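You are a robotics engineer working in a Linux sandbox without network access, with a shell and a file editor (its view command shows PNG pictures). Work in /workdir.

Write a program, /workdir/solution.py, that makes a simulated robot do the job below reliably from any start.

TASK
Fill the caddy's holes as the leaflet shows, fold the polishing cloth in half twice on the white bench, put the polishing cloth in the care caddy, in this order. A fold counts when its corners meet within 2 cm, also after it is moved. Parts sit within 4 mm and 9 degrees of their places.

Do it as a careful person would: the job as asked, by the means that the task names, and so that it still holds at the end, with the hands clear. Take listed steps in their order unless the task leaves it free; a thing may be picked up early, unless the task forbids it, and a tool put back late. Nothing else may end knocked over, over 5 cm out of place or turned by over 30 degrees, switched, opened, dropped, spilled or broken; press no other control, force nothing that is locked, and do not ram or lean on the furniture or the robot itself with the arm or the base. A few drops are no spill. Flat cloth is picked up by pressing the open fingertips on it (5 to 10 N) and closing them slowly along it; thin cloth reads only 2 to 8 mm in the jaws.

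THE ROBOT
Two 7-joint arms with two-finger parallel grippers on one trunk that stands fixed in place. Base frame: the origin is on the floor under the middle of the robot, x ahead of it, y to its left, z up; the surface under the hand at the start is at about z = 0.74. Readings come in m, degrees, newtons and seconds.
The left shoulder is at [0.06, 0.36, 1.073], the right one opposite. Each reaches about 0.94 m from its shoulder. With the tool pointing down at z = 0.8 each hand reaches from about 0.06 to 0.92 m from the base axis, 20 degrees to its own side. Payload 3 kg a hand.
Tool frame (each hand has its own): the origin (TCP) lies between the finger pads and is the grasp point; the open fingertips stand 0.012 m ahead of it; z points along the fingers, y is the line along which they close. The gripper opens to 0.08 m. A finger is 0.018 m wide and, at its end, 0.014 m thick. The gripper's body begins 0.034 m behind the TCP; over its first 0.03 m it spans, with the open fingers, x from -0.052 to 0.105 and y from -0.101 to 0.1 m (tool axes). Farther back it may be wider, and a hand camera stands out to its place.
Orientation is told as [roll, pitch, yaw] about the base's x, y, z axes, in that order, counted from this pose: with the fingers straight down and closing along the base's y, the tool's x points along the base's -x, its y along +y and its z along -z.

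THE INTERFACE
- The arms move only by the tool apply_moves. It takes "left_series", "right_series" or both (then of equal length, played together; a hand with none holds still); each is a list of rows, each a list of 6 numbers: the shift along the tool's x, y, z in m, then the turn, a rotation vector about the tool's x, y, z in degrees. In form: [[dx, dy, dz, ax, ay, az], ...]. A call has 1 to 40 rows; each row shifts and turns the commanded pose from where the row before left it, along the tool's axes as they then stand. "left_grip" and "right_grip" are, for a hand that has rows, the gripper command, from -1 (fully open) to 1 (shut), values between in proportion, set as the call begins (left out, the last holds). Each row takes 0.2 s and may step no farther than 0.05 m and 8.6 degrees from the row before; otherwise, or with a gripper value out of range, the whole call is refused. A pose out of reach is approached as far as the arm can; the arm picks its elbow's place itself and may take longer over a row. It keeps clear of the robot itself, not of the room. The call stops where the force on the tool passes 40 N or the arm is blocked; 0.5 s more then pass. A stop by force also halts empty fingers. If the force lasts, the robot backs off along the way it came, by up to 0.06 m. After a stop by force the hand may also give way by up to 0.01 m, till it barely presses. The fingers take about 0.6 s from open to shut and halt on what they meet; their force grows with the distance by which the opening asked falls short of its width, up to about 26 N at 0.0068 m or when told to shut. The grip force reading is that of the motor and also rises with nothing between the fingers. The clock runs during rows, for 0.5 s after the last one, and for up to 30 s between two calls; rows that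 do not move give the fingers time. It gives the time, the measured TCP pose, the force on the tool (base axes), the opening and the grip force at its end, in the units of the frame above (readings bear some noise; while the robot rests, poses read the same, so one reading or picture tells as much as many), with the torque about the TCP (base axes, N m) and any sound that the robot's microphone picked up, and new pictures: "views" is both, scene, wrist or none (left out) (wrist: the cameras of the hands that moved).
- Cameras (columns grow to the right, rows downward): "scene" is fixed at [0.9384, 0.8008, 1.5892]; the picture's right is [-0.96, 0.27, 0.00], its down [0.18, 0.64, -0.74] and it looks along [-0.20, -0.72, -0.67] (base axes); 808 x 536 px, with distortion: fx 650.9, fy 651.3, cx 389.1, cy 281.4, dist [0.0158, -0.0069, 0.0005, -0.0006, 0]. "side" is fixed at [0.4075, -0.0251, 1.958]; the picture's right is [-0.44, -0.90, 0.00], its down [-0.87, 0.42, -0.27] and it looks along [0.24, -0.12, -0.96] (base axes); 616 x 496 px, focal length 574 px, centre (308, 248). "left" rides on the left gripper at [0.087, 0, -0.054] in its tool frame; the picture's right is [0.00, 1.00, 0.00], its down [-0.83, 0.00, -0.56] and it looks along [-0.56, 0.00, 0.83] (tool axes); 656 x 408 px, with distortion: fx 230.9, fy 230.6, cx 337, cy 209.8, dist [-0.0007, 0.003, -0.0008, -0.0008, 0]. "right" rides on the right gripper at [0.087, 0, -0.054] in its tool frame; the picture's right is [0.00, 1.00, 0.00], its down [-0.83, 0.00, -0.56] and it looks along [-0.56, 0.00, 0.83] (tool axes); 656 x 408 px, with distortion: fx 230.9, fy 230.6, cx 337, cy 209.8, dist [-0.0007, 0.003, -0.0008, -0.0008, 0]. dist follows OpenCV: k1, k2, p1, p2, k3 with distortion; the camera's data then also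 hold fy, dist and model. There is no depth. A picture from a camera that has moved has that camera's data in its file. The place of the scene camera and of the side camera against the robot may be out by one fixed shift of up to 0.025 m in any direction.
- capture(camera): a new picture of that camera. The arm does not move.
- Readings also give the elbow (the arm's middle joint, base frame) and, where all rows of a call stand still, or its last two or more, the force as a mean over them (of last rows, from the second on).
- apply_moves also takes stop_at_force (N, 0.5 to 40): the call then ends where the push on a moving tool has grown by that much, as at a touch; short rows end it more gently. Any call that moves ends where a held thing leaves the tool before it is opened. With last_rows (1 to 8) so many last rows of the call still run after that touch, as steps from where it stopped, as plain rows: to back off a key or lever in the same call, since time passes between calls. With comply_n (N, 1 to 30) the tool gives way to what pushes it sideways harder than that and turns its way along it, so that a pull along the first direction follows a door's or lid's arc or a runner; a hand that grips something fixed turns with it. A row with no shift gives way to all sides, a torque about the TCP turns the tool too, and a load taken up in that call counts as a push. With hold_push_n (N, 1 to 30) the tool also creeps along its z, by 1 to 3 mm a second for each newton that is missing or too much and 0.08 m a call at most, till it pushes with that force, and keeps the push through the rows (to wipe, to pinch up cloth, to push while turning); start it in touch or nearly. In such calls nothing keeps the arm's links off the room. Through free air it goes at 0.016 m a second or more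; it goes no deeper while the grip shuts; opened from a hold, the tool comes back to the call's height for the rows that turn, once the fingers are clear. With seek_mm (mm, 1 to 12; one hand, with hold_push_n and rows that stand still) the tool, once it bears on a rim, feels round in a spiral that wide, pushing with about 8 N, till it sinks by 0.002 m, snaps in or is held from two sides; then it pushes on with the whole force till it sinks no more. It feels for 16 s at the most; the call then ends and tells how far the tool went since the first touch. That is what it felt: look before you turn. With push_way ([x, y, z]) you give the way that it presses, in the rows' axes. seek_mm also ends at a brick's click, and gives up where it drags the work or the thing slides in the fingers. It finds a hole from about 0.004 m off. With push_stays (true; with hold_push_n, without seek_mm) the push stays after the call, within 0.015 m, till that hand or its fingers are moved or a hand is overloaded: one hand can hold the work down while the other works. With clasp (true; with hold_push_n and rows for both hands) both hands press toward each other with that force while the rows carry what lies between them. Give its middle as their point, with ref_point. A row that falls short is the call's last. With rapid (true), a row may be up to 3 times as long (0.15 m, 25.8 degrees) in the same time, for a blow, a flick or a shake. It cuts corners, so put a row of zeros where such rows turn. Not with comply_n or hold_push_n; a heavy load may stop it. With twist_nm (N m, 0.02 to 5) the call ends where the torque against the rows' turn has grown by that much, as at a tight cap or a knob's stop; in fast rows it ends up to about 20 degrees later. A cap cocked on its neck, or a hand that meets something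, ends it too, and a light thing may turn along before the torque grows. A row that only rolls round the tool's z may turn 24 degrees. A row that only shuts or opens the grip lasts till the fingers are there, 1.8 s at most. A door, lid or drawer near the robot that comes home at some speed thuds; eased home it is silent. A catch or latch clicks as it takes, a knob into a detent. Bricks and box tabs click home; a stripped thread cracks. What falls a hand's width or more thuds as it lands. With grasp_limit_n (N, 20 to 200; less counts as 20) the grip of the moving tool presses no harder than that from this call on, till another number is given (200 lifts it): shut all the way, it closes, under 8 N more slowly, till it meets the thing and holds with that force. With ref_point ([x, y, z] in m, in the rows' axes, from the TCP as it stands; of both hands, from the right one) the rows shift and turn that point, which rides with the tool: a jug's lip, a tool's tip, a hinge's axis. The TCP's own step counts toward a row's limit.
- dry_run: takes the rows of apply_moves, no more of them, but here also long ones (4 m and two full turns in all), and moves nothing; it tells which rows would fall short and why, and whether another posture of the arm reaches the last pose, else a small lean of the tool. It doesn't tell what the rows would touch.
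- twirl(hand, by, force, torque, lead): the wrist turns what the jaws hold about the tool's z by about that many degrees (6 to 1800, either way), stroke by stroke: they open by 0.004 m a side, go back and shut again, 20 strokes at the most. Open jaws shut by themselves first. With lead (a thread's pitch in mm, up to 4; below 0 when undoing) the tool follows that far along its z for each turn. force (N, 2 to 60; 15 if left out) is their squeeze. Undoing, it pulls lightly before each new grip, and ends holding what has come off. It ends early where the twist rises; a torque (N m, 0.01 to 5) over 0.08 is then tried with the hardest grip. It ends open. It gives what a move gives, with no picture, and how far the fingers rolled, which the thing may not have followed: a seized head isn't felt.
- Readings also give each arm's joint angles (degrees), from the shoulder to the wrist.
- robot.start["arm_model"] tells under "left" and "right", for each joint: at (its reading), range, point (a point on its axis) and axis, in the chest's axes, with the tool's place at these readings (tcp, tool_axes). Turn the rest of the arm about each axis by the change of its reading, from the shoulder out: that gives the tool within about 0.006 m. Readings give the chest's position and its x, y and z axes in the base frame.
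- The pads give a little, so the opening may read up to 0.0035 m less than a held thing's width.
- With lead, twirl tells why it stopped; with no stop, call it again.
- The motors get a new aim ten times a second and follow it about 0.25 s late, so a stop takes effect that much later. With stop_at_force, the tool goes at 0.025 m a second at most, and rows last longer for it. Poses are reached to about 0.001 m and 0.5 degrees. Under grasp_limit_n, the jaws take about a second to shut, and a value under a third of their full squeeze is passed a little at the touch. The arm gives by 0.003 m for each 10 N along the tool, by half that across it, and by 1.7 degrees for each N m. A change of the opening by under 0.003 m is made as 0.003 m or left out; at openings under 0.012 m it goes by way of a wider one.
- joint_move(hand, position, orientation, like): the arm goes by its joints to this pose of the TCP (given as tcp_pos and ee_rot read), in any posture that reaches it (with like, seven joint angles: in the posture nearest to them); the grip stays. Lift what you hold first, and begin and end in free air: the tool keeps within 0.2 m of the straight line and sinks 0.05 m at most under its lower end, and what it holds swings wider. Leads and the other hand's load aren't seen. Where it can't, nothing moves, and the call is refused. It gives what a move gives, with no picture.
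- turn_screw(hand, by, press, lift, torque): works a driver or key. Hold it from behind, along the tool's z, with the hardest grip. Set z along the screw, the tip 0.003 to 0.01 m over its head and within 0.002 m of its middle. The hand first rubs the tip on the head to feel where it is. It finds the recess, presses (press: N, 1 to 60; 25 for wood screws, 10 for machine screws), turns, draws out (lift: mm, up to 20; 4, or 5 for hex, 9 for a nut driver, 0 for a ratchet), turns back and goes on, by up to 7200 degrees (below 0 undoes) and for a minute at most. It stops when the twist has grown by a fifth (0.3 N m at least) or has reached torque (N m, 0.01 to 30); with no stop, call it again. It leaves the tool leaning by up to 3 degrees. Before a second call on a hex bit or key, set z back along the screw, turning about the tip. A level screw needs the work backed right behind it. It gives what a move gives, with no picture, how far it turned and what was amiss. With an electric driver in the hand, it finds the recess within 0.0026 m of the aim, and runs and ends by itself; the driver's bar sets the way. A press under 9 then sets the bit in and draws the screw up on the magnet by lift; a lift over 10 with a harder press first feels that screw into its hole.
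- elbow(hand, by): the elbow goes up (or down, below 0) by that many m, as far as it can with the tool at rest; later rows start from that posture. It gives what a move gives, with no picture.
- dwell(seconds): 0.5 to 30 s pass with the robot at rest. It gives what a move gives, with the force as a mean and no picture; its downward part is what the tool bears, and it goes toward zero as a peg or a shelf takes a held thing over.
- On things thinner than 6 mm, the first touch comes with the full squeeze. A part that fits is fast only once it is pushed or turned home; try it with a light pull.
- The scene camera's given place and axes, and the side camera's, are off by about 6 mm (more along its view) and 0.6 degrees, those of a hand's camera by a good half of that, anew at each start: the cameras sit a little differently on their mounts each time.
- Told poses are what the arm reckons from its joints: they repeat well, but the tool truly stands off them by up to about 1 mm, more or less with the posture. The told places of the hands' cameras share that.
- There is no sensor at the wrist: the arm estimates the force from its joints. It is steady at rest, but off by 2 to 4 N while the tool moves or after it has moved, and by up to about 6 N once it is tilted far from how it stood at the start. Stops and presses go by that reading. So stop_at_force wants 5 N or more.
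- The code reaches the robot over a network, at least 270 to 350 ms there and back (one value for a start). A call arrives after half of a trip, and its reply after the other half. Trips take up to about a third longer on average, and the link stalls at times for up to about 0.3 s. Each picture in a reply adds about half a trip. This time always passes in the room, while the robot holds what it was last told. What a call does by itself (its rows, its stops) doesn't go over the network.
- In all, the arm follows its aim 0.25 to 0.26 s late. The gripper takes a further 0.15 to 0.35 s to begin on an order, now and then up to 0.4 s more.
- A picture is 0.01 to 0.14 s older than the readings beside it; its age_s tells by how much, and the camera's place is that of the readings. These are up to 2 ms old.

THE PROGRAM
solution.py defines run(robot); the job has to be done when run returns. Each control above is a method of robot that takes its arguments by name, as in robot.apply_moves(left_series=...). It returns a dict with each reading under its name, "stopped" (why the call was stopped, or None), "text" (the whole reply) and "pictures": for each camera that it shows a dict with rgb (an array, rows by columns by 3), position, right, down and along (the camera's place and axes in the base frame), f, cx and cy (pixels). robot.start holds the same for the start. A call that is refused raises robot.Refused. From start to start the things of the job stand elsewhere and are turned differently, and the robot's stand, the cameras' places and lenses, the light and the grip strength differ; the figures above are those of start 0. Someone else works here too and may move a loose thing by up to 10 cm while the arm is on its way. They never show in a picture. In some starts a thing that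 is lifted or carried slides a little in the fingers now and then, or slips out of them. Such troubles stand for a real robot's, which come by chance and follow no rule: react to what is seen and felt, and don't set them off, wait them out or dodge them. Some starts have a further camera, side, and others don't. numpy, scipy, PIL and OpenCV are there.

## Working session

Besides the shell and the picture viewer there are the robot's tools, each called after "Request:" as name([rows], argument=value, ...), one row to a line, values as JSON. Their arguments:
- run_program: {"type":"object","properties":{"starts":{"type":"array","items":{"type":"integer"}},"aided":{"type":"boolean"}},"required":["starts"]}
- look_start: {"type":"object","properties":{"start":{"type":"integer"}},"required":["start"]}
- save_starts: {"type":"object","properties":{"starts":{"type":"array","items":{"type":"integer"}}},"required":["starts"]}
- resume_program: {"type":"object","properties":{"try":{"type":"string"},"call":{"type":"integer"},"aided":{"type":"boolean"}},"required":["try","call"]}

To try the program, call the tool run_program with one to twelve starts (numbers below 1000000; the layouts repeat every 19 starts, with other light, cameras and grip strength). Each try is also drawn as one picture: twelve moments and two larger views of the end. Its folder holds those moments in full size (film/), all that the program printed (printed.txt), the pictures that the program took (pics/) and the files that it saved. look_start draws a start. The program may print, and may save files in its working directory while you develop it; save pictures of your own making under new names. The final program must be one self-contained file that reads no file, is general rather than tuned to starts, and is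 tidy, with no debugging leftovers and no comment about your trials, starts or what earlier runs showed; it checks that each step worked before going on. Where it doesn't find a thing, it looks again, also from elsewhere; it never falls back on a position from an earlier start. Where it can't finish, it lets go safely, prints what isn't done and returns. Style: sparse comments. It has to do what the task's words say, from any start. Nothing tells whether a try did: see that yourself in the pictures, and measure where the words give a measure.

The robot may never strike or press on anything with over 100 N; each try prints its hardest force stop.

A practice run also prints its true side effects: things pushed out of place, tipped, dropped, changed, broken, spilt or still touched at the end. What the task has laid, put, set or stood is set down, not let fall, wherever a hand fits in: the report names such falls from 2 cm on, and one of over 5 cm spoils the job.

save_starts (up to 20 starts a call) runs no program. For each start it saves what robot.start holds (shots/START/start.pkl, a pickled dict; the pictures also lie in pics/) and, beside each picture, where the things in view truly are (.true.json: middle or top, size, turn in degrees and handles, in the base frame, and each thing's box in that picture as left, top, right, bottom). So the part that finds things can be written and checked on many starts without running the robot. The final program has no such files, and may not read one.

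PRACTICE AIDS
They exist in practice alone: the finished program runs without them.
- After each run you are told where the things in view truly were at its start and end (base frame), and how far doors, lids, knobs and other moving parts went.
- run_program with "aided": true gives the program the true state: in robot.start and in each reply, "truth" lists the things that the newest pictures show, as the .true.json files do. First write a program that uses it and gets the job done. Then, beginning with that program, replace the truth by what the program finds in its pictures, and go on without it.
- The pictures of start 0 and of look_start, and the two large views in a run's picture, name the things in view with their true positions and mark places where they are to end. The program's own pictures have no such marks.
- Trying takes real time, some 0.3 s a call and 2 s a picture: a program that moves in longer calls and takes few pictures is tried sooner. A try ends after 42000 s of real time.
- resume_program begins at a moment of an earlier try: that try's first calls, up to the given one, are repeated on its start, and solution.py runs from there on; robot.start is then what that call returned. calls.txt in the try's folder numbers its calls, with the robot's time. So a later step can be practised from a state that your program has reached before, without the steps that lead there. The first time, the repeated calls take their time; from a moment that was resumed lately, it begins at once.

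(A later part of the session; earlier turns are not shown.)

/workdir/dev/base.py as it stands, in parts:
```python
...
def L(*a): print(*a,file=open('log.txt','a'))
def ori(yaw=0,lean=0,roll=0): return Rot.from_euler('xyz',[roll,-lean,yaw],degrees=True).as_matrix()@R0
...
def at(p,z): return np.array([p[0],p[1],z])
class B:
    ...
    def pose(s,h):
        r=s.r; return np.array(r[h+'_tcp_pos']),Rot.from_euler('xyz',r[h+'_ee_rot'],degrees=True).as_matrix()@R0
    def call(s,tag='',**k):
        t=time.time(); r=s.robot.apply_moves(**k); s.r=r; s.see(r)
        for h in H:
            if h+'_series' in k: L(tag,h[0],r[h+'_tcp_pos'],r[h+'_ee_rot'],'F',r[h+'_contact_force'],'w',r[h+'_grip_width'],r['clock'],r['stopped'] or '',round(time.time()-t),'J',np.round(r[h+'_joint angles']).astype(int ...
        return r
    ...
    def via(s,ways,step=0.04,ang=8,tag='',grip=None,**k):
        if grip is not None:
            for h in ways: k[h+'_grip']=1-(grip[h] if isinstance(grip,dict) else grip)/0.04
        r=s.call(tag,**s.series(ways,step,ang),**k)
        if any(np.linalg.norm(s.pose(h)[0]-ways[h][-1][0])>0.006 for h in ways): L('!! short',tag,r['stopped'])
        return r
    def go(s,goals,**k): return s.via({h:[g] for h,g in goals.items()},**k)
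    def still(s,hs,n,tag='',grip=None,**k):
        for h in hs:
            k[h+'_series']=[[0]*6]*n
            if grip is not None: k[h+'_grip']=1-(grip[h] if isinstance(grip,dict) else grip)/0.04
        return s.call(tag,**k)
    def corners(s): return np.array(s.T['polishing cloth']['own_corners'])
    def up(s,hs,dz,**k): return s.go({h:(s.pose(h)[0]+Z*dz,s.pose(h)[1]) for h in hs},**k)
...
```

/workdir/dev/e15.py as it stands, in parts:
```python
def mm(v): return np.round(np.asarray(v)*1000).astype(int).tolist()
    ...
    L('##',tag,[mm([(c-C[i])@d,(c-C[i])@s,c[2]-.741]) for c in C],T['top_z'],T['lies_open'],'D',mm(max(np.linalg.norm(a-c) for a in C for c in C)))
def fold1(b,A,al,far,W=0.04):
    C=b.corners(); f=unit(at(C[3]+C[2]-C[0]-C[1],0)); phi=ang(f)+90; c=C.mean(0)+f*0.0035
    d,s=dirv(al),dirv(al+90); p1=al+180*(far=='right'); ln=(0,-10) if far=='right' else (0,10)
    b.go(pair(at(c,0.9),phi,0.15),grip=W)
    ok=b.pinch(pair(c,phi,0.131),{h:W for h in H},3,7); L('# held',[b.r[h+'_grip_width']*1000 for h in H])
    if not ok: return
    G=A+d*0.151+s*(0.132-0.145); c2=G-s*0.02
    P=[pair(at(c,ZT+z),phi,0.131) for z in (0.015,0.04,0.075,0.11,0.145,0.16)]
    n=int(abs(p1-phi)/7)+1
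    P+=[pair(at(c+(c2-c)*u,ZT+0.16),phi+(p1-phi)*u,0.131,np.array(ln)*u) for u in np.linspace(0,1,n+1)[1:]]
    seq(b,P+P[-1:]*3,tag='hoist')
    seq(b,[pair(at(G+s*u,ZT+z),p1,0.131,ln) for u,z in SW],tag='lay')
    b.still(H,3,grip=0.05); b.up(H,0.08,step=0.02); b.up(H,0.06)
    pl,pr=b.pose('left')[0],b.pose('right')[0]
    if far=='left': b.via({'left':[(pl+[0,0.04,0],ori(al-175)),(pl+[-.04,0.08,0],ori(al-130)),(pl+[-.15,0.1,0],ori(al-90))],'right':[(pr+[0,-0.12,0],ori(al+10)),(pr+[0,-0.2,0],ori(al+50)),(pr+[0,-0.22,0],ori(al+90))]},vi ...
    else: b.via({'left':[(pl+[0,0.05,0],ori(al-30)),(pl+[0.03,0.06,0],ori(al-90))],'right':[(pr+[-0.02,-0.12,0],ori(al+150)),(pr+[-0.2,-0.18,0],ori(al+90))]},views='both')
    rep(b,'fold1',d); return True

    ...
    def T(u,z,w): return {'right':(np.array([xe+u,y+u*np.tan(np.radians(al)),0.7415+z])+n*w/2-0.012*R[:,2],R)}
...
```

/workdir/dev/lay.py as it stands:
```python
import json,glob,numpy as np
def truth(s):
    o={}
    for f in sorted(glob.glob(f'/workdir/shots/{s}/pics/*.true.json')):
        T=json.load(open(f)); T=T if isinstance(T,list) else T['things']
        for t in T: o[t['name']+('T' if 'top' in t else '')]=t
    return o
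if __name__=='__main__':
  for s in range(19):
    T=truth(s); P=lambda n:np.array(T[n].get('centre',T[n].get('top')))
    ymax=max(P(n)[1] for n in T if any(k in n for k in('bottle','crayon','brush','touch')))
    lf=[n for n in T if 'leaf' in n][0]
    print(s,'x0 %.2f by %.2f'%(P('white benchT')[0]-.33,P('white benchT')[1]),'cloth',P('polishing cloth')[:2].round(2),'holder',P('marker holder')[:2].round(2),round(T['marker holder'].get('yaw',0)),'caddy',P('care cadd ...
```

```bash
cd /workdir; for d in $(ls -d runs/017_start* | sort -t t -k3 -n); do echo "== ${d#*start}"; grep -E "^## |^# held|^!!|force on" $d/log.txt | grep -vE "## (laid|down|fold1 \[)" | sed -e 's/stopped in row/row/' -e 's/ F \[.*stopped/ /' -e 's/the force on the tool/FORCE/'| tr -d ' ' | cut -c1-100; done
```

```text
== 1
#held[2.0,2.0]
##fold1over[13,17][-10,-10][98,95]
#held[1.6,2.0]25[22,28]
##hang[[-26,4,10],[-30,1,309],[-30,-2,316],[-21,6,17]]
##out[[-20,3,-12],[-14,10,-10]]
##fold2[[-21,-7,-19],[-13,3,-8],[-16,-2,-5],[-15,0,-17]]0.765D17
#held[3.1][[-18,-46,14],[-10,-41,13],[-9,-45,18],[-19,-38,2]]D20
##hung[[-14,-47,9],[-1,-42,3],[0,-47,7],[-10,-42,0]]D15
##moved[[0,0,0],[12,4,2],[12,0,3],[5,7,0]]0.7740.27D13
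== 6
#held[1.6,2.0]
##fold1over[6,18][-5,-9][20,20]
#held[1.6,1.6]17[-1,26]
##hang[[-41,113,-27],[-64,118,134],[-31,-1,328],[-18,-12,27]]
##out[[-41,117,-55],[-12,-10,-11]]
##fold2[[31,79,-741],[-1,201,-740],[-73,-14,-740],[77,-69,-740]]0.054D281
== 20
#held[2.2,1.9]
##fold1over[14,19][-11,-12][99,96]
pushl[0.3806,0.2197,0.7541][-0.1,-2.9,-102.0]F[-1.9,-0.1,13.3]w0.0452.6row3(lefthand):FORCEpassedits
partl[0.3811,0.2196,0.7543][-0.3,-2.8,-102.0]F[-1.6,-2.2,0.1]w0.027254.2row1(lefthand):FORCEpassedit
partl[0.3817,0.2194,0.7541][-0.3,-2.6,-101.8]F[-2.7,-1.6,-1.4]w0.016655.9row1(lefthand):FORCEpassedi
shutl[0.3824,0.2189,0.7539][-0.2,-2.4,-101.8]F[-2.3,-1.8,0.5]w0.057.6row3(lefthand):FORCEpasseditsli
#held[0.0,2.2]24[23,32]
== 25
#held[1.9,2.2]
##fold1over[13,18][-9,-9][23,20]
#held[1.9,2.7]20[18,28]
##hang[[-25,-5,11],[-30,3,313],[-30,1,323],[-18,-8,23]]
##out[[-10,7,-54],[-6,-7,-39]]
##fold2[[-1,2,-78],[-12,4,-27],[-16,4,-27],[6,-14,-59]]0.764D53
== 39
#held[1.8,1.8]
##fold1over[13,18][-9,-9][99,96]
pushl[0.3812,0.2206,0.7548][-0.1,-3.0,-102.0]F[-1.3,-0.4,0.2]w0.039652.1row3(lefthand):FORCEpassedit
partl[0.381,0.2209,0.7545][-0.2,-2.8,-101.9]F[-2.2,-1.1,2.1]w0.012956.2row1(lefthand):FORCEpassedits
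#held[2.7,2.1]23[22,30]
##hang[[-30,-6,10],[-31,2,312],[-31,-1,321],[-23,-9,22]]
##out[[-22,8,-32],[-12,-7,-21]]
##fold2[[-2,3,-61],[-14,8,-20],[-19,11,-22],[2,-13,-44]]0.762D43
#held[2.4][[-21,-81,-61],[-25,-66,-22],[-28,-58,-14],[-8,-94,-51]]D55
##hung[[3,-64,-314],[-38,-45,-44],[-2,-74,-23],[37,-25,-285]]D291
##moved[[0,0,0],[-16,48,2],[-49,-13,0],[97,-16,0]]0.8140.22D146
== 44
#held[3.8,1.9]
##fold1over[16,16][-10,-11][46,27]
#held[1.9,1.9]21[18,20]
##hang[[-26,-41,17],[-32,0,316],[-34,-20,318],[-22,-33,16]]
##out[[-4,-36,-29],[-3,-28,-30]]
##fold2[[-1,4,-90],[-17,3,-13],[-18,-14,-5],[5,11,-86]]0.763D89
== 58
#held[2.0,1.9]
##fold1over[11,14][-9,-8][79,75]
partl[0.3775,0.2034,0.7548][-0.1,-3.2,-95.8]F[0.4,-0.5,2.3]w0.026558.2row1(lefthand):FORCEpasseditsl
#held[0.0,2.2]23[21,27]
== 63
#held[1.8,2.1]
##fold1over[11,15][-8,-7][4,1]
pushl[0.4311,0.1287,0.7541][0.0,-2.8,-96.2]F[1.9,-0.3,-1.0]w0.033551.7row3(lefthand):FORCEpasseditsl
#held[1.8,2.3]19[19,26]
##hang[[-51,18,15],[-32,3,315],[-33,0,321],[-23,21,22]]
##out[[-9,26,-3],[8,16,0]]
##fold2[[-13,-3,-7],[-13,5,-6],[-18,1,-5],[10,-14,0]]0.771D32
#held[3.1][[-9,-38,7],[-6,-30,14],[-8,-34,20],[5,-49,-8]]D34
##hung[[-6,-38,-1],[1,-30,3],[3,-34,8],[-57,-69,-224]]D242
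##moved[[0,0,0],[-1,1,0],[-3,-3,5],[71,-21,0]]0.7760.3D76
== 77
#held[2.1,2.0]
##fold1over[12,17][-7,-7][99,97]
pushl[0.388,0.2198,0.7554][-0.2,-2.7,-102.0]F[0.9,0.2,0.6]w0.039952.5row3(lefthand):FORCEpasseditsli
#held[3.2,2.7]21[17,26]
##hang[[-30,-13,11],[-32,2,314],[-32,1,323],[-24,-16,25]]
##out[[-21,-4,-13],[-8,-12,-6]]
##fold2[[-17,-2,-45],[-10,5,-6],[-12,7,-5],[-9,-4,-29]]0.77D41
#held[1.8][[-21,-59,-52],[-17,-52,-11],[-15,-43,-8],[-15,-61,-37]]D47
##hung[[-94,32,-392],[78,-23,-234],[-10,-48,-19],[79,-17,-304]]D391
##moved[[0,0,0],[134,-13,0],[0,-52,2],[144,-42,-1]]0.8110.28D151
== 82
#held[1.8,2.1]
##fold1over[14,17][-13,-13][28,22]
#held[2.0,2.4]24[21,27]
##hang[[-26,2,10],[-30,0,312],[-30,-5,319],[-18,-5,18]]
##out[[-16,14,-8],[-3,-4,-2]]
##fold2[[-22,0,-13],[-10,6,-5],[-17,5,-3],[-9,-18,-6]]0.762D25
#held[2.7][[-29,-44,1],[-14,-48,4],[-16,-50,14],[-15,-74,-11]]D35
##hung[[-17,-51,3],[-9,-51,-3],[-5,-53,3],[-17,-95,-199]]D207
##moved[[0,0,0],[17,-4,0],[12,-5,1],[146,-20,1]]0.7780.28D147
== 96
#held[2.3,1.8]
##fold1over[10,14][-11,-12][60,55]
partl[0.3765,0.1879,0.7546][0.0,-3.4,-90.4]F[-1.7,-0.9,1.6]w0.01557.5row1(lefthand):FORCEpasseditsli
#held[3.0,2.3]21[20,29]
##hang[[-24,24,13],[-31,5,315],[-32,1,324],[-20,25,26]]
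##out[[-19,49,-5],[-2,49,-1]]
##fold2[[-17,-5,-6],[-15,2,-4],[-21,1,-3],[0,-3,-2]]0.764D21
#held[3.5][[-12,-30,10],[-6,-23,18],[-6,-24,25],[-6,-30,-8]]D34
##hung[[-2,-31,2],[1,-25,4],[2,-25,11],[-60,-37,-249]]D268
##moved[[0,0,0],[3,4,1],[5,1,6],[86,-16,-4]]0.7780.26D87
== 101
#held[1.9,1.9]
##fold1over[9,14][-12,-13][-18,-21]
#held[2.3,2.3]22[18,27]
##hang[[-20,-10,9],[-30,4,312],[-30,2,321],[-16,-12,23]]
##out[[-22,5,-16],[-7,3,-7]]
##fold2[[-10,-9,-45],[-10,-2,-9],[-13,0,-7],[-6,-8,-29]]0.763D39
#held[2.1][[-17,-34,-51],[-11,-25,5],[-7,-23,15],[-12,-33,-36]]D68
##hung[[-1,-70,-298],[-3,-25,-1],[2,-22,4],[-1,-54,-295]]D306
##moved[[0,0,0],[-79,103,-5],[-69,97,3],[13,5,12]]0.7850.27D135
```

```bash
cd /workdir; grep -B3 -A4 -m1 "force on" runs/017_start20/log.txt | sed -e 's/stopped in row/row/' | cut -c1-330; echo; grep -A3 -m1 "^shut r .*-30" runs/017_start82/log.txt | cut -c1-200;  grep -A4 -m1 "^shut r .*-30" runs/017_start1/log.txt | cut -c1-200
python3 - <<'EOF'
s=open('/workdir/dev/e15.py').read()
head=s[:s.index('def fold1')]
open('/workdir/dev/e16.py','w').write(head+'''
def drag(b,p,R,dv,F,W=0.08):
    b.go({'right':(at(p,0.79),R)},grip=W); b.go({'right':(at(p,0.758),R)},step=0.02)
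    b.still(['right'],4,hold_push_n=F,tag='push',views='wrist'); C0=b.corners()
    n=int(np.linalg.norm(dv)/0.004)+1
    b.call('drag',right_series=[list(R.T@np.array(dv)/n)+[0,0,0]]*n,hold_push_n=F)
    b.up(['right'],0.08,step=0.02,views='wrist'); L('## drag',F,mm(dv),mm(b.corners()-C0))
def run(robot):
    b=B(robot); pl,pr=b.pose('left')[0],b.pose('right')[0]
    b.via({'left':[(pl+[0,0.03,0.02],ori(-170)),(pl+[0,0.15,0.02],ori(-130)),(pl+[-.1,0.3,0.02],ori(-90))],'right':[(pr+[0,-0.12,0],ori(10)),(pr+[0,-0.15,0],ori(50)),(pr+[0.1,-0.1,0],ori(90))]},views='both')
    for F,dy in ((4,0.02),(4,-0.02),(9,0.02),(9,-0.02)):
        c=b.corners().mean(0); drag(b,c+[0,0.1 if dy>0 else 0.03,0],ori(90),[0,dy,0],F)
    for F,dx in ((4,0.03),(4,-0.02),(9,-0.015)):
        C=b.corners(); c=C[[0,3]].mean(0)+[-0.03,0.065,0] if dx>0 else C[[1,2]].mean(0)+[0.035,0.065,0]; drag(b,c,ori(0),[dx,0,0],F)
''')
EOF
cat dev/base.py dev/e16.py > solution.py; python3 dev/fake.py 6 | tail -1
```

```text
shut r [0.3496, 0.1052, 0.762] [-30.3, -8.9, 83.3] F [0.2, 0.2, 4.6] w 0.0022 48.2  23 J [48, 33, 10, 125, -91, 28, 60]
 l [0.3795, 0.2206, 0.8004] [-0.1, -2.9, -102.0] F [-3.0, 1.5, -1.5] w 0.04 49.9  19 J [6, 8, 16, 164, 5, 8, -84]
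 l [0.3796, 0.2198, 0.7546] [-0.1, -3.0, -102.0] F [-1.7, -1.8, -1.2] w 0.04 51.3  19 J [12, 19, 9, 162, 0, -1, -81]
push l [0.3806, 0.2197, 0.7541] [-0.1, -2.9, -102.0] F [-1.9, -0.1, 13.3] w 0.04 52.6 row 3 (left hand): the force on the tool passed its limit at 40 N (the readings are from after the stop); the commanded pose is now the measured one 19 J [13, 19, 9, 161, 0, -1, -81]
part l [0.3811, 0.2196, 0.7543] [-0.3, -2.8, -102.0] F [-1.6, -2.2, 0.1] w 0.0272 54.2 row 1 (left hand): the force on the tool passed its limit at 40 N (the readings are from after the stop); the commanded pose is now the measured one 23 J [13, 19, 9, 161, 0, 0, -81]
part l [0.3817, 0.2194, 0.7541] [-0.3, -2.6, -101.8] F [-2.7, -1.6, -1.4] w 0.0166 55.9 row 1 (left hand): the force on the tool passed its limit at 40 N (the readings are from after the stop); the commanded pose is now the measured one 24 J [14, 19, 8, 161, 0, 0, -81]
shut l [0.3824, 0.2189, 0.7539] [-0.2, -2.4, -101.8] F [-2.3, -1.8, 0.5] w 0.0 57.6 row 3 (left hand): the force on the tool passed its limit at 40 N (the readings are from after the stop); the commanded pose is now the measured one 27 J [15, 19, 7, 161, 0, 0, -80]
# held [0.0, 2.2] 24 [23, 32]

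shut r [0.3995, 0.0343, 0.7616] [-30.5, -8.4, 82.6] F [1.6, -1.3, 3.2] w 0.0024 45.1  21 J [43, 31, 5, 129, -102, 23, 64]
 l [0.4341, 0.1479, 0.7999] [0.4, -2.9, -102.0] F [0.2, 0.7, 1.6] w 0.0405 46.7  17 J [15, 16, 12, 150, -3, 13, -72]
 l [0.4344, 0.1489, 0.7549] [0.0, -3.2, -102.0] F [-2.6, 0.9, 1.6] w 0.0405 48.1  18 J [18, 24, 9, 148, -5, 7, -71]
push l [0.4346, 0.1487, 0.7542] [-0.1, -3.1, -101.9] F [-2.2, 0.4, 5.2] w 0.0405 49.5  17 J [18, 24, 9, 148, -5, 7, -71]
shut r [0.3502, 0.1049, 0.7622] [-30.9, -8.5, 83.2] F [2.3, 0.8, 7.2] w 0.002 49.0  19 J [48, 33, 11, 125, -91, 30, 60]
 l [0.3789, 0.2196, 0.7997] [0.0, -2.7, -102.1] F [-0.4, 0.0, -0.1] w 0.0398 50.7  19 J [0, 8, 21, 164, -2, 7, -79]
 l [0.3779, 0.2202, 0.7546] [0.0, -2.8, -102.1] F [-1.6, 0.2, 0.3] w 0.0398 52.1  18 J [11, 19, 8, 162, -9, -1, -74]
push l [0.3781, 0.2202, 0.7544] [-0.1, -3.0, -102.0] F [0.5, -0.8, 0.7] w 0.0398 53.6  19 J [10, 19, 9, 162, -9, -1, -74]
part l [0.3775, 0.2205, 0.7544] [-0.2, -2.9, -101.9] F [-1.3, 0.4, -0.4] w 0.0281 55.3  24 J [11, 19, 8, 162, -9, -1, -74]
```

Request:
resume_program(try="014_start6", call=12, aided=true)

```text
start 6: the program ran to its end; ended at 102 s after 36 calls; force stops 0; side effects: none; picture: runs/018_start6/film.png
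truly, at the start (base frame, m): care caddy middle [0.621, -0.385, 0.758], turned -177.0 degrees; polish bottle middle [0.683, -0.169, 0.798], turned 58.0 degrees; oil bottle middle [0.779, -0.141, 0.791], turned 28.0 degrees; yellow wax crayon middle [0.446, -0.258, 0.776], turned -115.0 degrees; touch-up marker middle [0.495, -0.168, 0.794], turned -100.0 degrees; red wax crayon middle [0.795, -0.281, 0.776], turned 128.0 degrees; stencil brush middle [0.578, -0.182, 0.797], turned -100.0 degrees; polishing cloth middle [0.634, 0.094, 0.74], its own corners [[0.47, 0.243, 0.741], [0.485, -0.059, 0.741], [0.789, -0.049, 0.741], [0.773, 0.252, 0.741]], 100% lying open; white bench top [0.76, -0.115, 0.74], turned -90.0 degrees; care caddy top [0.62, -0.356, 0.746], turned -177.0 degrees; marker holder middle [0.516, -0.171, 0.75], turned -100.0 degrees
truly, at the end (base frame, m): care caddy middle [0.621, -0.385, 0.758], turned -177.0 degrees; polish bottle middle [0.683, -0.169, 0.798], turned 58.0 degrees; oil bottle middle [0.779, -0.141, 0.791], turned 28.0 degrees; yellow wax crayon middle [0.446, -0.258, 0.776], turned -115.0 degrees; touch-up marker middle [0.495, -0.168, 0.794], turned -100.0 degrees; red wax crayon middle [0.795, -0.281, 0.776], turned 128.0 degrees; stencil brush middle [0.578, -0.182, 0.797], turned -100.0 degrees; polishing cloth middle [0.54, 0.073, 0.741], its own corners [[0.696, 0.0, 0.741], [0.394, 0.005, 0.735], [0.39, -0.001, 0.737], [0.691, 0.001, 0.742]], 54% lying open; white bench top [0.76, -0.115, 0.74], turned -90.0 degrees; care caddy top [0.62, -0.356, 0.746], turned -177.0 degrees; marker holder middle [0.516, -0.171, 0.75], turned -100.0 degrees; leg foot middle [0.8, 0.52, 0.773], turned -90.0 degrees; foot holder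 middle [0.845, 0.565, 0.751], turned -90.0 degrees; leg foot middle [0.89, 0.52, 0.773], turned -90.0 degrees
```

```bash
cd /workdir; grep -E "^## |^push|^drag" runs/018_start6/log.txt | cut -c1-120
```

```text
push r [0.5414, 0.1002, 0.7535] [-0.1, 0.2, 89.9] F [-0.1, 1.5, 1.4] w 0.0799 43.9  13 J [32, 48, 12, 97, -16, 37, -36]
drag r [0.5423, 0.1198, 0.7532] [-0.1, 0.2, 89.8] F [-0.1, -0.5, 3.6] w 0.0799 46.1  28 J [34, 50, 12, 93, -16, 39, -36]
## drag 4 [0, 20, 0] [[0, 18, 0], [1, 18, 0], [1, 19, 0], [0, 18, 0]]
push r [0.5425, 0.0487, 0.7537] [0.0, 0.4, 89.9] F [-0.5, 1.7, 3.5] w 0.0799 52.6  15 J [28, 44, 12, 105, -17, 33, -39]
drag r [0.5425, 0.0297, 0.7538] [0.0, 0.3, 89.9] F [1.1, 3.7, 4.6] w 0.0799 54.9  25 J [26, 43, 12, 108, -17, 31, -40]
## drag 4 [0, -20, 0] [[1, -17, 0], [0, -17, 0], [0, -17, 0], [1, -17, 0]]
push r [0.5436, 0.1018, 0.7533] [0.0, -0.2, 89.8] F [-1.0, -1.1, 8.8] w 0.0799 61.0  15 J [31, 49, 13, 96, -17, 37, -36]
drag r [0.5451, 0.1213, 0.7535] [-0.1, -0.2, 89.8] F [0.6, -2.9, 9.6] w 0.0799 63.3  28 J [33, 51, 13, 92, -16, 39, -35]
## drag 9 [0, 20, 0] [[1, 18, 0], [2, 19, 2], [2, 19, 1], [1, 18, 0]]
push r [0.5444, 0.0499, 0.7537] [0.0, 0.4, 89.8] F [-1.8, -0.3, 10.4] w 0.0799 69.4  16 J [27, 45, 13, 105, -17, 33, -38
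drag r [0.5446, 0.0325, 0.7536] [0.0, 0.2, 89.7] F [0.2, 5.9, 10.0] w 0.0799 71.6  27 J [26, 43, 13, 108, -18, 31, -39]
## drag 9 [0, -20, 0] [[1, -16, 0], [0, -15, 0], [-1, -15, 0], [1, -16, 0]]
push r [0.6658, 0.0705, 0.7537] [-0.1, -0.1, 0.1] F [-0.8, -0.1, 3.9] w 0.0799 79.7  16 J [37, 60, -2, 72, 2, 48, 34]
drag r [0.6963, 0.0711, 0.7537] [-0.1, -0.1, 0.1] F [-1.7, 2.0, 4.3] w 0.0799 82.3  32 J [35, 67, -2, 60, 2, 53, 33]
## drag 4 [30, 0, 0] [[31, 0, 0], [30, -3, 4], [30, -3, 4], [31, 0, -1]]
push r [0.4586, 0.0664, 0.7536] [0.0, 0.3, 0.1] F [-0.8, -1.4, 6.4] w 0.08 89.4  17 J [47, 38, 0, 117, 1, 26, 46]
drag r [0.4393, 0.0665, 0.7539] [0.0, 0.2, 0.2] F [2.7, 0.5, 4.1] w 0.0799 91.7  28 J [48, 36, 0, 120, 0, 24, 48]
## drag 4 [-20, 0, 0] [[-20, -5, 0], [-20, 0, 0], [-20, 1, 0], [-20, -5, 0]]
push r [0.4394, 0.0665, 0.7535] [-0.2, 0.0, 0.2] F [-1.5, -0.5, 9.6] w 0.08 97.7  16 J [49, 36, 0, 120, 0, 24, 48]
drag r [0.4262, 0.067, 0.7536] [-0.1, -0.2, 0.3] F [3.8, 1.1, 7.9] w 0.0799 99.5  21 J [50, 35, 0, 122, 0, 23, 49]
## drag 9 [-15, 0, 0] [[-13, 0, 0], [-12, 0, -6], [-13, 1, -5], [-13, 0, 0]]
```

```bash
cd /workdir
for r in 009 012 013 014; do for d in $(ls -d runs/${r}_start* | sort -t t -k3 -n); do echo "$r ${d#*start} $(head -1 $d/log.txt | tr -d "' " | cut -c1-60) $(grep -m1 '^## fold1 \[' $d/log.txt | sed -e 's/{.*top_z/ /' | tr -d " '" | cut -c8-66)"; done; done; tail -12 runs/013_start1/solution.py | cut -c1-220
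```

```text
009 1 {f1:Z,f2:Z,n:2,W:0.04,on:0,F:7} [[0,0,2],[3,-298,2],[-7,-298,0],[4,2,0]]:0.759,lies_open:0.
009 13 {f1:Z,f2:Z,n:2,W:0.04,on:0,F:7} [[0,0,2],[-52,-292,6],[-72,-302,0],[-12,-8,0]]:0.761,lies_o
009 20 {f1:Z,f2:Z,n:2,W:0.05,on:-0.01,F:10} [[0,0,2],[1,-294,3],[-7,-307,0],[-4,-3,0]]:0.758,lies_open:
009 32 {f1:Z,f2:Z,n:2,W:0.05,on:-0.01,F:10} [[0,0,2],[-28,-294,10],[-35,-307,0],[-5,-9,0]]:0.765,lies_o
009 39 {f1:S,f2:S,n:2,W:0.04,F:8,roll:0} [[0,0,0],[0,-303,1],[3,-306,0],[9,-5,0]]:0.755,lies_open:0.
009 51 {f1:S,f2:S,n:2,W:0.04,F:8,roll:0} [[0,0,0],[-7,-303,1],[2,-306,0],[11,-5,0]]:0.756,lies_open:
009 58 {f1:S,f2:S,n:1,W:0.05,F:8,roll:30} [[0,0,0],[-3,-304,1],[4,-307,0],[8,-5,0]]:0.756,lies_open:0
009 70 {f1:S,f2:S,n:1,W:0.05,F:8,roll:30} [[0,0,0],[-6,-303,0],[2,-306,0],[9,-4,0]]:0.758,lies_open:0
009 77 {f1:S,f2:Z,n:1,W:0.045,on:-0.005,F:8,roll:0} [[0,0,0],[-1,-303,1],[2,-307,0],[9,-5,0]]:0.753,lies_open:0
009 89 {f1:S,f2:Z,n:1,W:0.045,on:-0.005,F:8,roll:0} [[0,0,0],[-10,-303,1],[-3,-307,0],[10,-4,0]]:0.755,lies_ope
009 96 {f1:S,f2:Z,n:2,W:0.045,on:-0.005,F:8,roll:30} [[0,0,0],[0,-303,1],[5,-308,0],[9,-5,0]]:0.755,lies_open:0.
009 108 {f1:S,f2:Z,n:2,W:0.045,on:-0.005,F:8,roll:30} [[0,0,1],[-10,-303,1],[-3,-306,0],[6,-4,0]]:0.759,lies_open
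012 1 {m:Z,G:0.04,a:1,t:2.5} [[0,0,0],[1,304,0],[-2,306,1],[-1,4,1]]:0.758,lies_open:0.5
012 6 {m:Z,G:0.04,a:1,t:2.5} [[0,0,0],[-20,303,0],[-23,305,1],[-2,4,1]]:0.771,lies_open:
012 20 {m:Z,G:0.05,a:1,t:2.5} [[0,0,0],[-1,302,0],[-4,308,1],[-1,7,1]]:0.755,lies_open:0.
012 25 {m:Z,G:0.05,a:1,t:2.5} [[0,0,0],[-19,302,0],[-21,302,1],[4,3,2]]:0.767,lies_open:0
012 39 {m:Z,G:0.032,a:1,t:5} [[0,0,0],[0,303,0],[-5,308,1],[0,5,1]]:0.755,lies_open:0.54
012 44 {m:Z,G:0.032,a:1,t:5} [[0,0,0],[4,300,0],[-2,294,0],[22,-7,0]]:0.766,lies_open:0.
012 58 {m:O,G:0.032,a:1,t:2.5} [[0,0,0],[-3,303,0],[-5,308,1],[0,9,1]]:0.755,lies_open:0.5
012 63 {m:O,G:0.032,a:1,t:2.5} [[0,0,0],[42,300,0],[32,277,0],[57,-23,0]]:0.756,lies_open:
012 77 {m:O,G:0.04,a:0,t:4} [[0,0,0],[-2,303,0],[-5,308,1],[0,6,1]]:0.755,lies_open:0.5
012 82 {m:O,G:0.04,a:0,t:4} [[0,0,0],[5,301,0],[0,296,1],[20,-6,0]]:0.767,lies_open:0.4
012 96 {m:O,G:0.05,a:1,t:5} [[0,0,0],[-9,303,0],[-14,313,1],[-14,13,1]]:0.767,lies_open
012 101 {m:O,G:0.05,a:1,t:5} [[0,0,0],[-23,301,0],[-23,303,1],[-2,4,1]]:0.769,lies_open:
013 1 {io:-6,l:8,W:0.04,ic:13,T:0.045} [[0,0,0],[-4,-301,0],[25,-317,0],[4,-17,0]]:0.767,lies_open
013 6 {io:-6,l:8,W:0.04,ic:13,T:0.045} [[0,0,0],[2,-303,1],[7,-308,0],[8,-7,0]]:0.755,lies_open:0.
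013 20 {io:-6,l:8,W:0.06,ic:13,T:0.06} [[0,0,0],[-5,-303,0],[5,-310,0],[6,-8,0]]:0.755,lies_open:0
013 25 {io:-6,l:8,W:0.06,ic:13,T:0.06} [[0,0,0],[3,-303,1],[5,-310,0],[9,-7,0]]:0.755,lies_open:0.
013 39 {io:-6,l:15,W:0.04,ic:13,T:0.045} [[0,0,0],[0,-303,0],[25,-317,0],[14,-14,0]]:0.759,lies_open
013 44 {io:-6,l:15,W:0.04,ic:13,T:0.045} [[0,0,0],[0,-303,1],[4,-308,0],[8,-7,0]]:0.754,lies_open:0.
013 58 {io:-2,l:4,W:0.04,ic:13,T:0.06} [[0,0,0],[-5,-303,0],[5,-308,0],[7,-8,0]]:0.756,lies_open:0
013 63 {io:-2,l:4,W:0.04,ic:13,T:0.06} [[0,0,0],[21,-303,0],[50,-315,0],[4,-16,0]]:0.766,lies_open
013 77 {io:-10,l:12,W:0.05,ic:13,T:0.035} [[0,0,0],[2,-303,1],[3,-310,0],[9,-7,0]]:0.756,lies_open:0.
013 82 {io:-10,l:12,W:0.05,ic:13,T:0.035} [[0,0,0],[0,-303,0],[28,-314,0],[13,-13,0]]:0.767,lies_open
013 96 {io:-6,l:8,W:0.04,ic:22,T:0.078} [[0,0,0],[-5,-303,0],[7,-311,0],[6,-10,0]]:0.755,lies_open:
013 101 {io:-6,l:8,W:0.04,ic:22,T:0.078} [[0,0,0],[-2,-302,0],[23,-317,0],[4,-14,0]]:0.762,lies_open
014 1 {v:0.013,rho:30,W:0.055,sw:0,T:0.06} [[0,0,0],[3,302,-6],[-1,303,-5],[-1,3,1]]:0.755,lies_open:0
014 6 {v:0.013,rho:30,W:0.055,sw:0,T:0.06} [[0,0,0],[1,302,-6],[-6,306,-5],[1,5,1]]:0.754,lies_open:0.
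014 20 {v:0.013,rho:30,W:0.055,sw:1,T:0.06} [[0,0,0],[-4,301,-8],[-6,306,-8],[-5,8,1]]:0.754,lies_open:
014 25 {v:0.013,rho:30,W:0.055,sw:1,T:0.06} [[0,0,0],[-1,301,-9],[-4,305,-10],[-3,8,0]]:0.754,lies_open
014 39 {v:0.018,rho:30,W:0.055,sw:0,T:0.05} [[0,0,0],[3,297,-16],[-2,301,-18],[1,6,1]]:0.755,lies_open:
014 44 {v:0.018,rho:30,W:0.055,sw:0,T:0.05} [[0,0,0],[-28,300,-7],[-30,314,-17],[-34,19,0]]:0.761,lies_
014 58 {v:0.013,rho:40,W:0.05,sw:1,T:0.078} [[0,0,0],[-2,301,-8],[-5,306,-8],[0,7,1]]:0.755,lies_open:0
014 63 {v:0.013,rho:40,W:0.05,sw:1,T:0.078} [[0,0,0],[-2,302,-5],[-6,307,-4],[-5,5,0]]:0.755,lies_open:
014 77 {v:0.018,rho:40,W:0.05,sw:0,T:0.07} [[0,0,0],[-24,300,-1],[-27,315,-5],[-28,14,0]]:0.762,lies_o
014 82 {v:0.018,rho:40,W:0.05,sw:0,T:0.07} [[0,0,0],[2,300,-11],[-2,305,-12],[0,7,1]]:0.755,lies_open:
014 96 {v:0.009,rho:25,W:0.065,sw:1,T:0.06} [[0,0,0],[-1,302,-3],[-5,308,-4],[1,8,1]]:0.755,lies_open:0
014 101 {v:0.009,rho:25,W:0.065,sw:1,T:0.06} [[0,0,0],[-1,303,-2],[-4,307,-2],[-2,5,0]]:0.755,lies_open:
    hoist(b,H,c,p2,half,lean,0.16,G-d*0.02,p3); rep(b,'hung',d)
    slay2(b,H,G,d,p3,half,lean,0.05,0.151-V['W']/2); rep(b,'fold2',d)
    C=b.corners()
    if max(np.linalg.norm(a-c) for a in C for c in C)>0.045: return
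    b.go({'left':(np.array([0.5,0.55,1.0]),ori(-45))})
    s=dirv(p3); K=at(C.mean(0),0)+d*0.146-s*0.075; T=V['T']
    c=K+d*(0.008-T/2)
    slew(b,{'right':(at(c,0.88),ori(p3))},grip=T,views='wrist')
    b.pinch({'right':(c,ori(p3))},{'right':T},3,6); L('# held',[b.r['right_grip_width']*1000])
    n=0.146-(T-0.008)/2
    hoist(b,['right'],c,p3,0,0,n+0.04,c-d*n,p3); rep(b,'hung',d)
    slay2(b,['right'],c-d*(n-0.01),d,p3,0,0,0.06,n); rep(b,'moved',d)
```

```bash
cd /workdir; for d in 016_start39 017_start63 017_start39 017_start58 017_start77 017_start96; do echo $d; grep -B1 -A1 "force on" runs/$d/log.txt | sed -e 's/stopped in row/row/' -e 's/the force on the tool passed its limit at 40 N (the readings are from after the stop); the commanded pose is now the measured one/STOP/' -e 's/ hand)//' | tr -d ',' | cut -c1-170; done; grep -h "^push l" runs/01[67]*/log.txt | grep -v "force on" | grep -E "\-(9|10|11)[0-9]\.[0-9]\] F" | awk '{print}' | tr -d ',' | sed -e 's/w 0.*J/J/' | grep -v -E "0\.[5-9][0-9]* 0.[0-9]* 0.75" | cut -c1-120
```

```text
016_start39
 l [0.3882 0.2407 0.755] [0.0 -3.9 -104.7] F [-0.1 0.1 -0.8] w 0.0396 50.9  24 J [0 20 12 161 -21 0 -72]
push l [0.3886 0.2406 0.755] [0.0 -3.7 -104.6] F [0.1 0.5 0.8] w 0.0396 52.8 row 3 (left: STOP 29 J [1 20 11 161 -21 0 -72]
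part l [0.3887 0.2402 0.7546] [-0.2 -3.7 -104.6] F [-3.4 1.8 14.8] w 0.0282 55.4  36 J [1 20 11 160 -22 0 -72]
017_start63
 l [0.4313 0.1288 0.7548] [0.2 -2.9 -96.3] F [-0.6 0.8 -1.3] w 0.0406 49.8  20 J [18 25 10 147 -12 8 -57]
push l [0.4311 0.1287 0.7541] [0.0 -2.8 -96.2] F [1.9 -0.3 -1.0] w 0.0335 51.7 row 3 (left: STOP 28 J [18 25 10 147 -12 8 -57]
part l [0.4316 0.1284 0.754] [-0.1 -2.6 -96.2] F [-1.2 2.1 8.8] w 0.0273 53.5  28 J [18 25 10 146 -13 8 -57]
017_start39
 l [0.3802 0.2209 0.7548] [0.1 -3.1 -102.1] F [-0.6 1.1 1.7] w 0.0396 50.2  20 J [11 19 9 162 -6 -1 -76]
push l [0.3812 0.2206 0.7548] [-0.1 -3.0 -102.0] F [-1.3 -0.4 0.2] w 0.0396 52.1 row 3 (left: STOP 27 J [11 19 9 161 -7 -1 -76]
part l [0.3813 0.2206 0.7544] [0.0 -2.9 -102.0] F [-1.2 0.2 11.0] w 0.027 53.8  26 J [11 19 8 161 -7 -1 -76]
part l [0.381 0.2209 0.7545] [-0.2 -2.8 -101.9] F [-2.2 -1.1 2.1] w 0.0129 56.2 row 1 (left: STOP 39 J [12 19 8 161 -7 0 -76]
shut l [0.3811 0.2205 0.7549] [0.1 -2.8 -101.9] F [0.1 -0.5 1.4] w 0.0027 58.8  46 J [12 19 8 161 -7 -1 -76]
017_start58
push l [0.377 0.2038 0.7545] [0.2 -3.0 -95.8] F [1.3 1.3 3.0] w 0.0395 57.0  21 J [16 20 9 161 3 -2 -74]
part l [0.3775 0.2034 0.7548] [-0.1 -3.2 -95.8] F [0.4 -0.5 2.3] w 0.0265 58.2 row 1 (left: STOP 18 J [15 19 10 161 3 -1 -74]
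part l [0.3769 0.2036 0.7549] [0.2 -3.4 -95.8] F [-0.9 0.8 1.9] w 0.0138 59.7  20 J [15 20 10 161 2 -2 -74]
017_start77
 l [0.3866 0.2199 0.7545] [-0.2 -2.8 -102.0] F [-0.2 -1.3 3.1] w 0.0399 50.8  21 J [12 19 8 160 -4 0 -79]
push l [0.388 0.2198 0.7554] [-0.2 -2.7 -102.0] F [0.9 0.2 0.6] w 0.0399 52.5 row 3 (left: STOP 24 J [12 19 8 160 -4 0 -78]
part l [0.3877 0.2198 0.7546] [-0.4 -2.6 -102.0] F [-1.2 -0.4 0.4] w 0.0276 54.3  26 J [12 19 8 160 -4 0 -78]
017_start96
part l [0.3765 0.1879 0.7548] [-0.1 -3.1 -90.4] F [-1.8 0.0 0.5] w 0.0274 56.3  21 J [15 20 8 160 -15 -1 -53]
part l [0.3765 0.1879 0.7546] [0.0 -3.4 -90.4] F [-1.7 -0.9 1.6] w 0.015 57.5 row 1 (left: STOP 19 J [14 20 8 160 -16 -1 -53]
shut l [0.377 0.187 0.7543] [0.3 -3.4 -90.4] F [-6.4 2.3 33.2] w 0.003 59.6  34 J [15 20 8 160 -16 -2 -53]
push l [0.3844 0.2553 0.7609] [-0.3 -4.3 -104.9] F [-0.5 -0.1 -0.3] J [-86 -39 121 154 89 37 -150]
push l [0.4234 0.1634 0.7542] [0.2 -4.0 -100.2] F [-1.4 1.3 5.2] J [17 23 10 151 1 4 -76]
push l [0.3788 0.2485 0.7821] [0.1 -4.1 -104.8] F [-3.5 -1.4 -1.3] J [-79 -35 115 157 84 35 -146]
push l [0.4254 0.1826 0.7539] [0.4 -4.0 -105.1] F [-0.4 0.6 4.8] J [9 23 12 152 -11 4 -74]
push l [0.4404 0.1646 0.7546] [0.1 -3.8 -105.3] F [-3.5 1.9 18.1] J [10 25 12 148 -11 7 -73]
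push l [0.4142 0.286 0.7538] [0.3 -3.8 -117.8] F [0.0 0.6 6.6] J [35 21 -13 154 58 10 -152]
push l [0.4334 0.174 0.754] [0.4 -4.1 -105.2] F [-0.7 1.0 5.9] J [10 24 12 150 -9 6 -75]
push l [0.4713 0.2306 0.7527] [0.0 -4.0 -117.9] F [-2.3 2.8 8.0] J [-20 29 27 144 -40 14 -74]
push l [0.3883 0.2488 0.7539] [0.2 -4.1 -105.0] F [-1.2 -0.5 6.8] J [-2 20 12 161 -23 0 -73]
push l [0.4356 0.1821 0.7538] [0.4 -4.1 -104.9] F [-2.3 0.3 7.7] J [8 24 13 150 -11 6 -74]
push l [0.3709 0.2345 0.7537] [0.2 -4.3 -99.8] F [-2.1 -0.4 8.3] J [5 19 12 164 -7 -3 -77]
push l [0.3781 0.2202 0.7544] [-0.1 -3.0 -102.0] F [0.5 -0.8 0.7] J [10 19 9 162 -9 -1 -74]
push l [0.4327 0.1439 0.7545] [-0.2 -3.2 -102.0] F [0.1 0.3 4.1] J [10 25 14 147 -19 8 -60]
push l [0.4326 0.1663 0.7534] [0.3 -3.0 -102.1] F [1.1 0.3 6.1] J [17 24 8 150 -3 6 -75]
push l [0.377 0.2038 0.7545] [0.2 -3.0 -95.8] F [1.3 1.3 3.0] J [16 20 9 161 3 -2 -74]
push l [0.437 0.142 0.7544] [-0.1 -3.1 -101.7] F [1.0 -0.2 2.0] J [13 25 12 147 -15 8 -62]
push l [0.4346 0.1487 0.7542] [-0.1 -3.1 -101.9] F [-2.2 0.4 5.2] J [18 24 9 148 -5 7 -71]
push l [0.3768 0.1883 0.7543] [0.0 -3.1 -90.0] F [-2.6 -0.8 4.1] J [15 20 8 160 -15 -1 -52]
```

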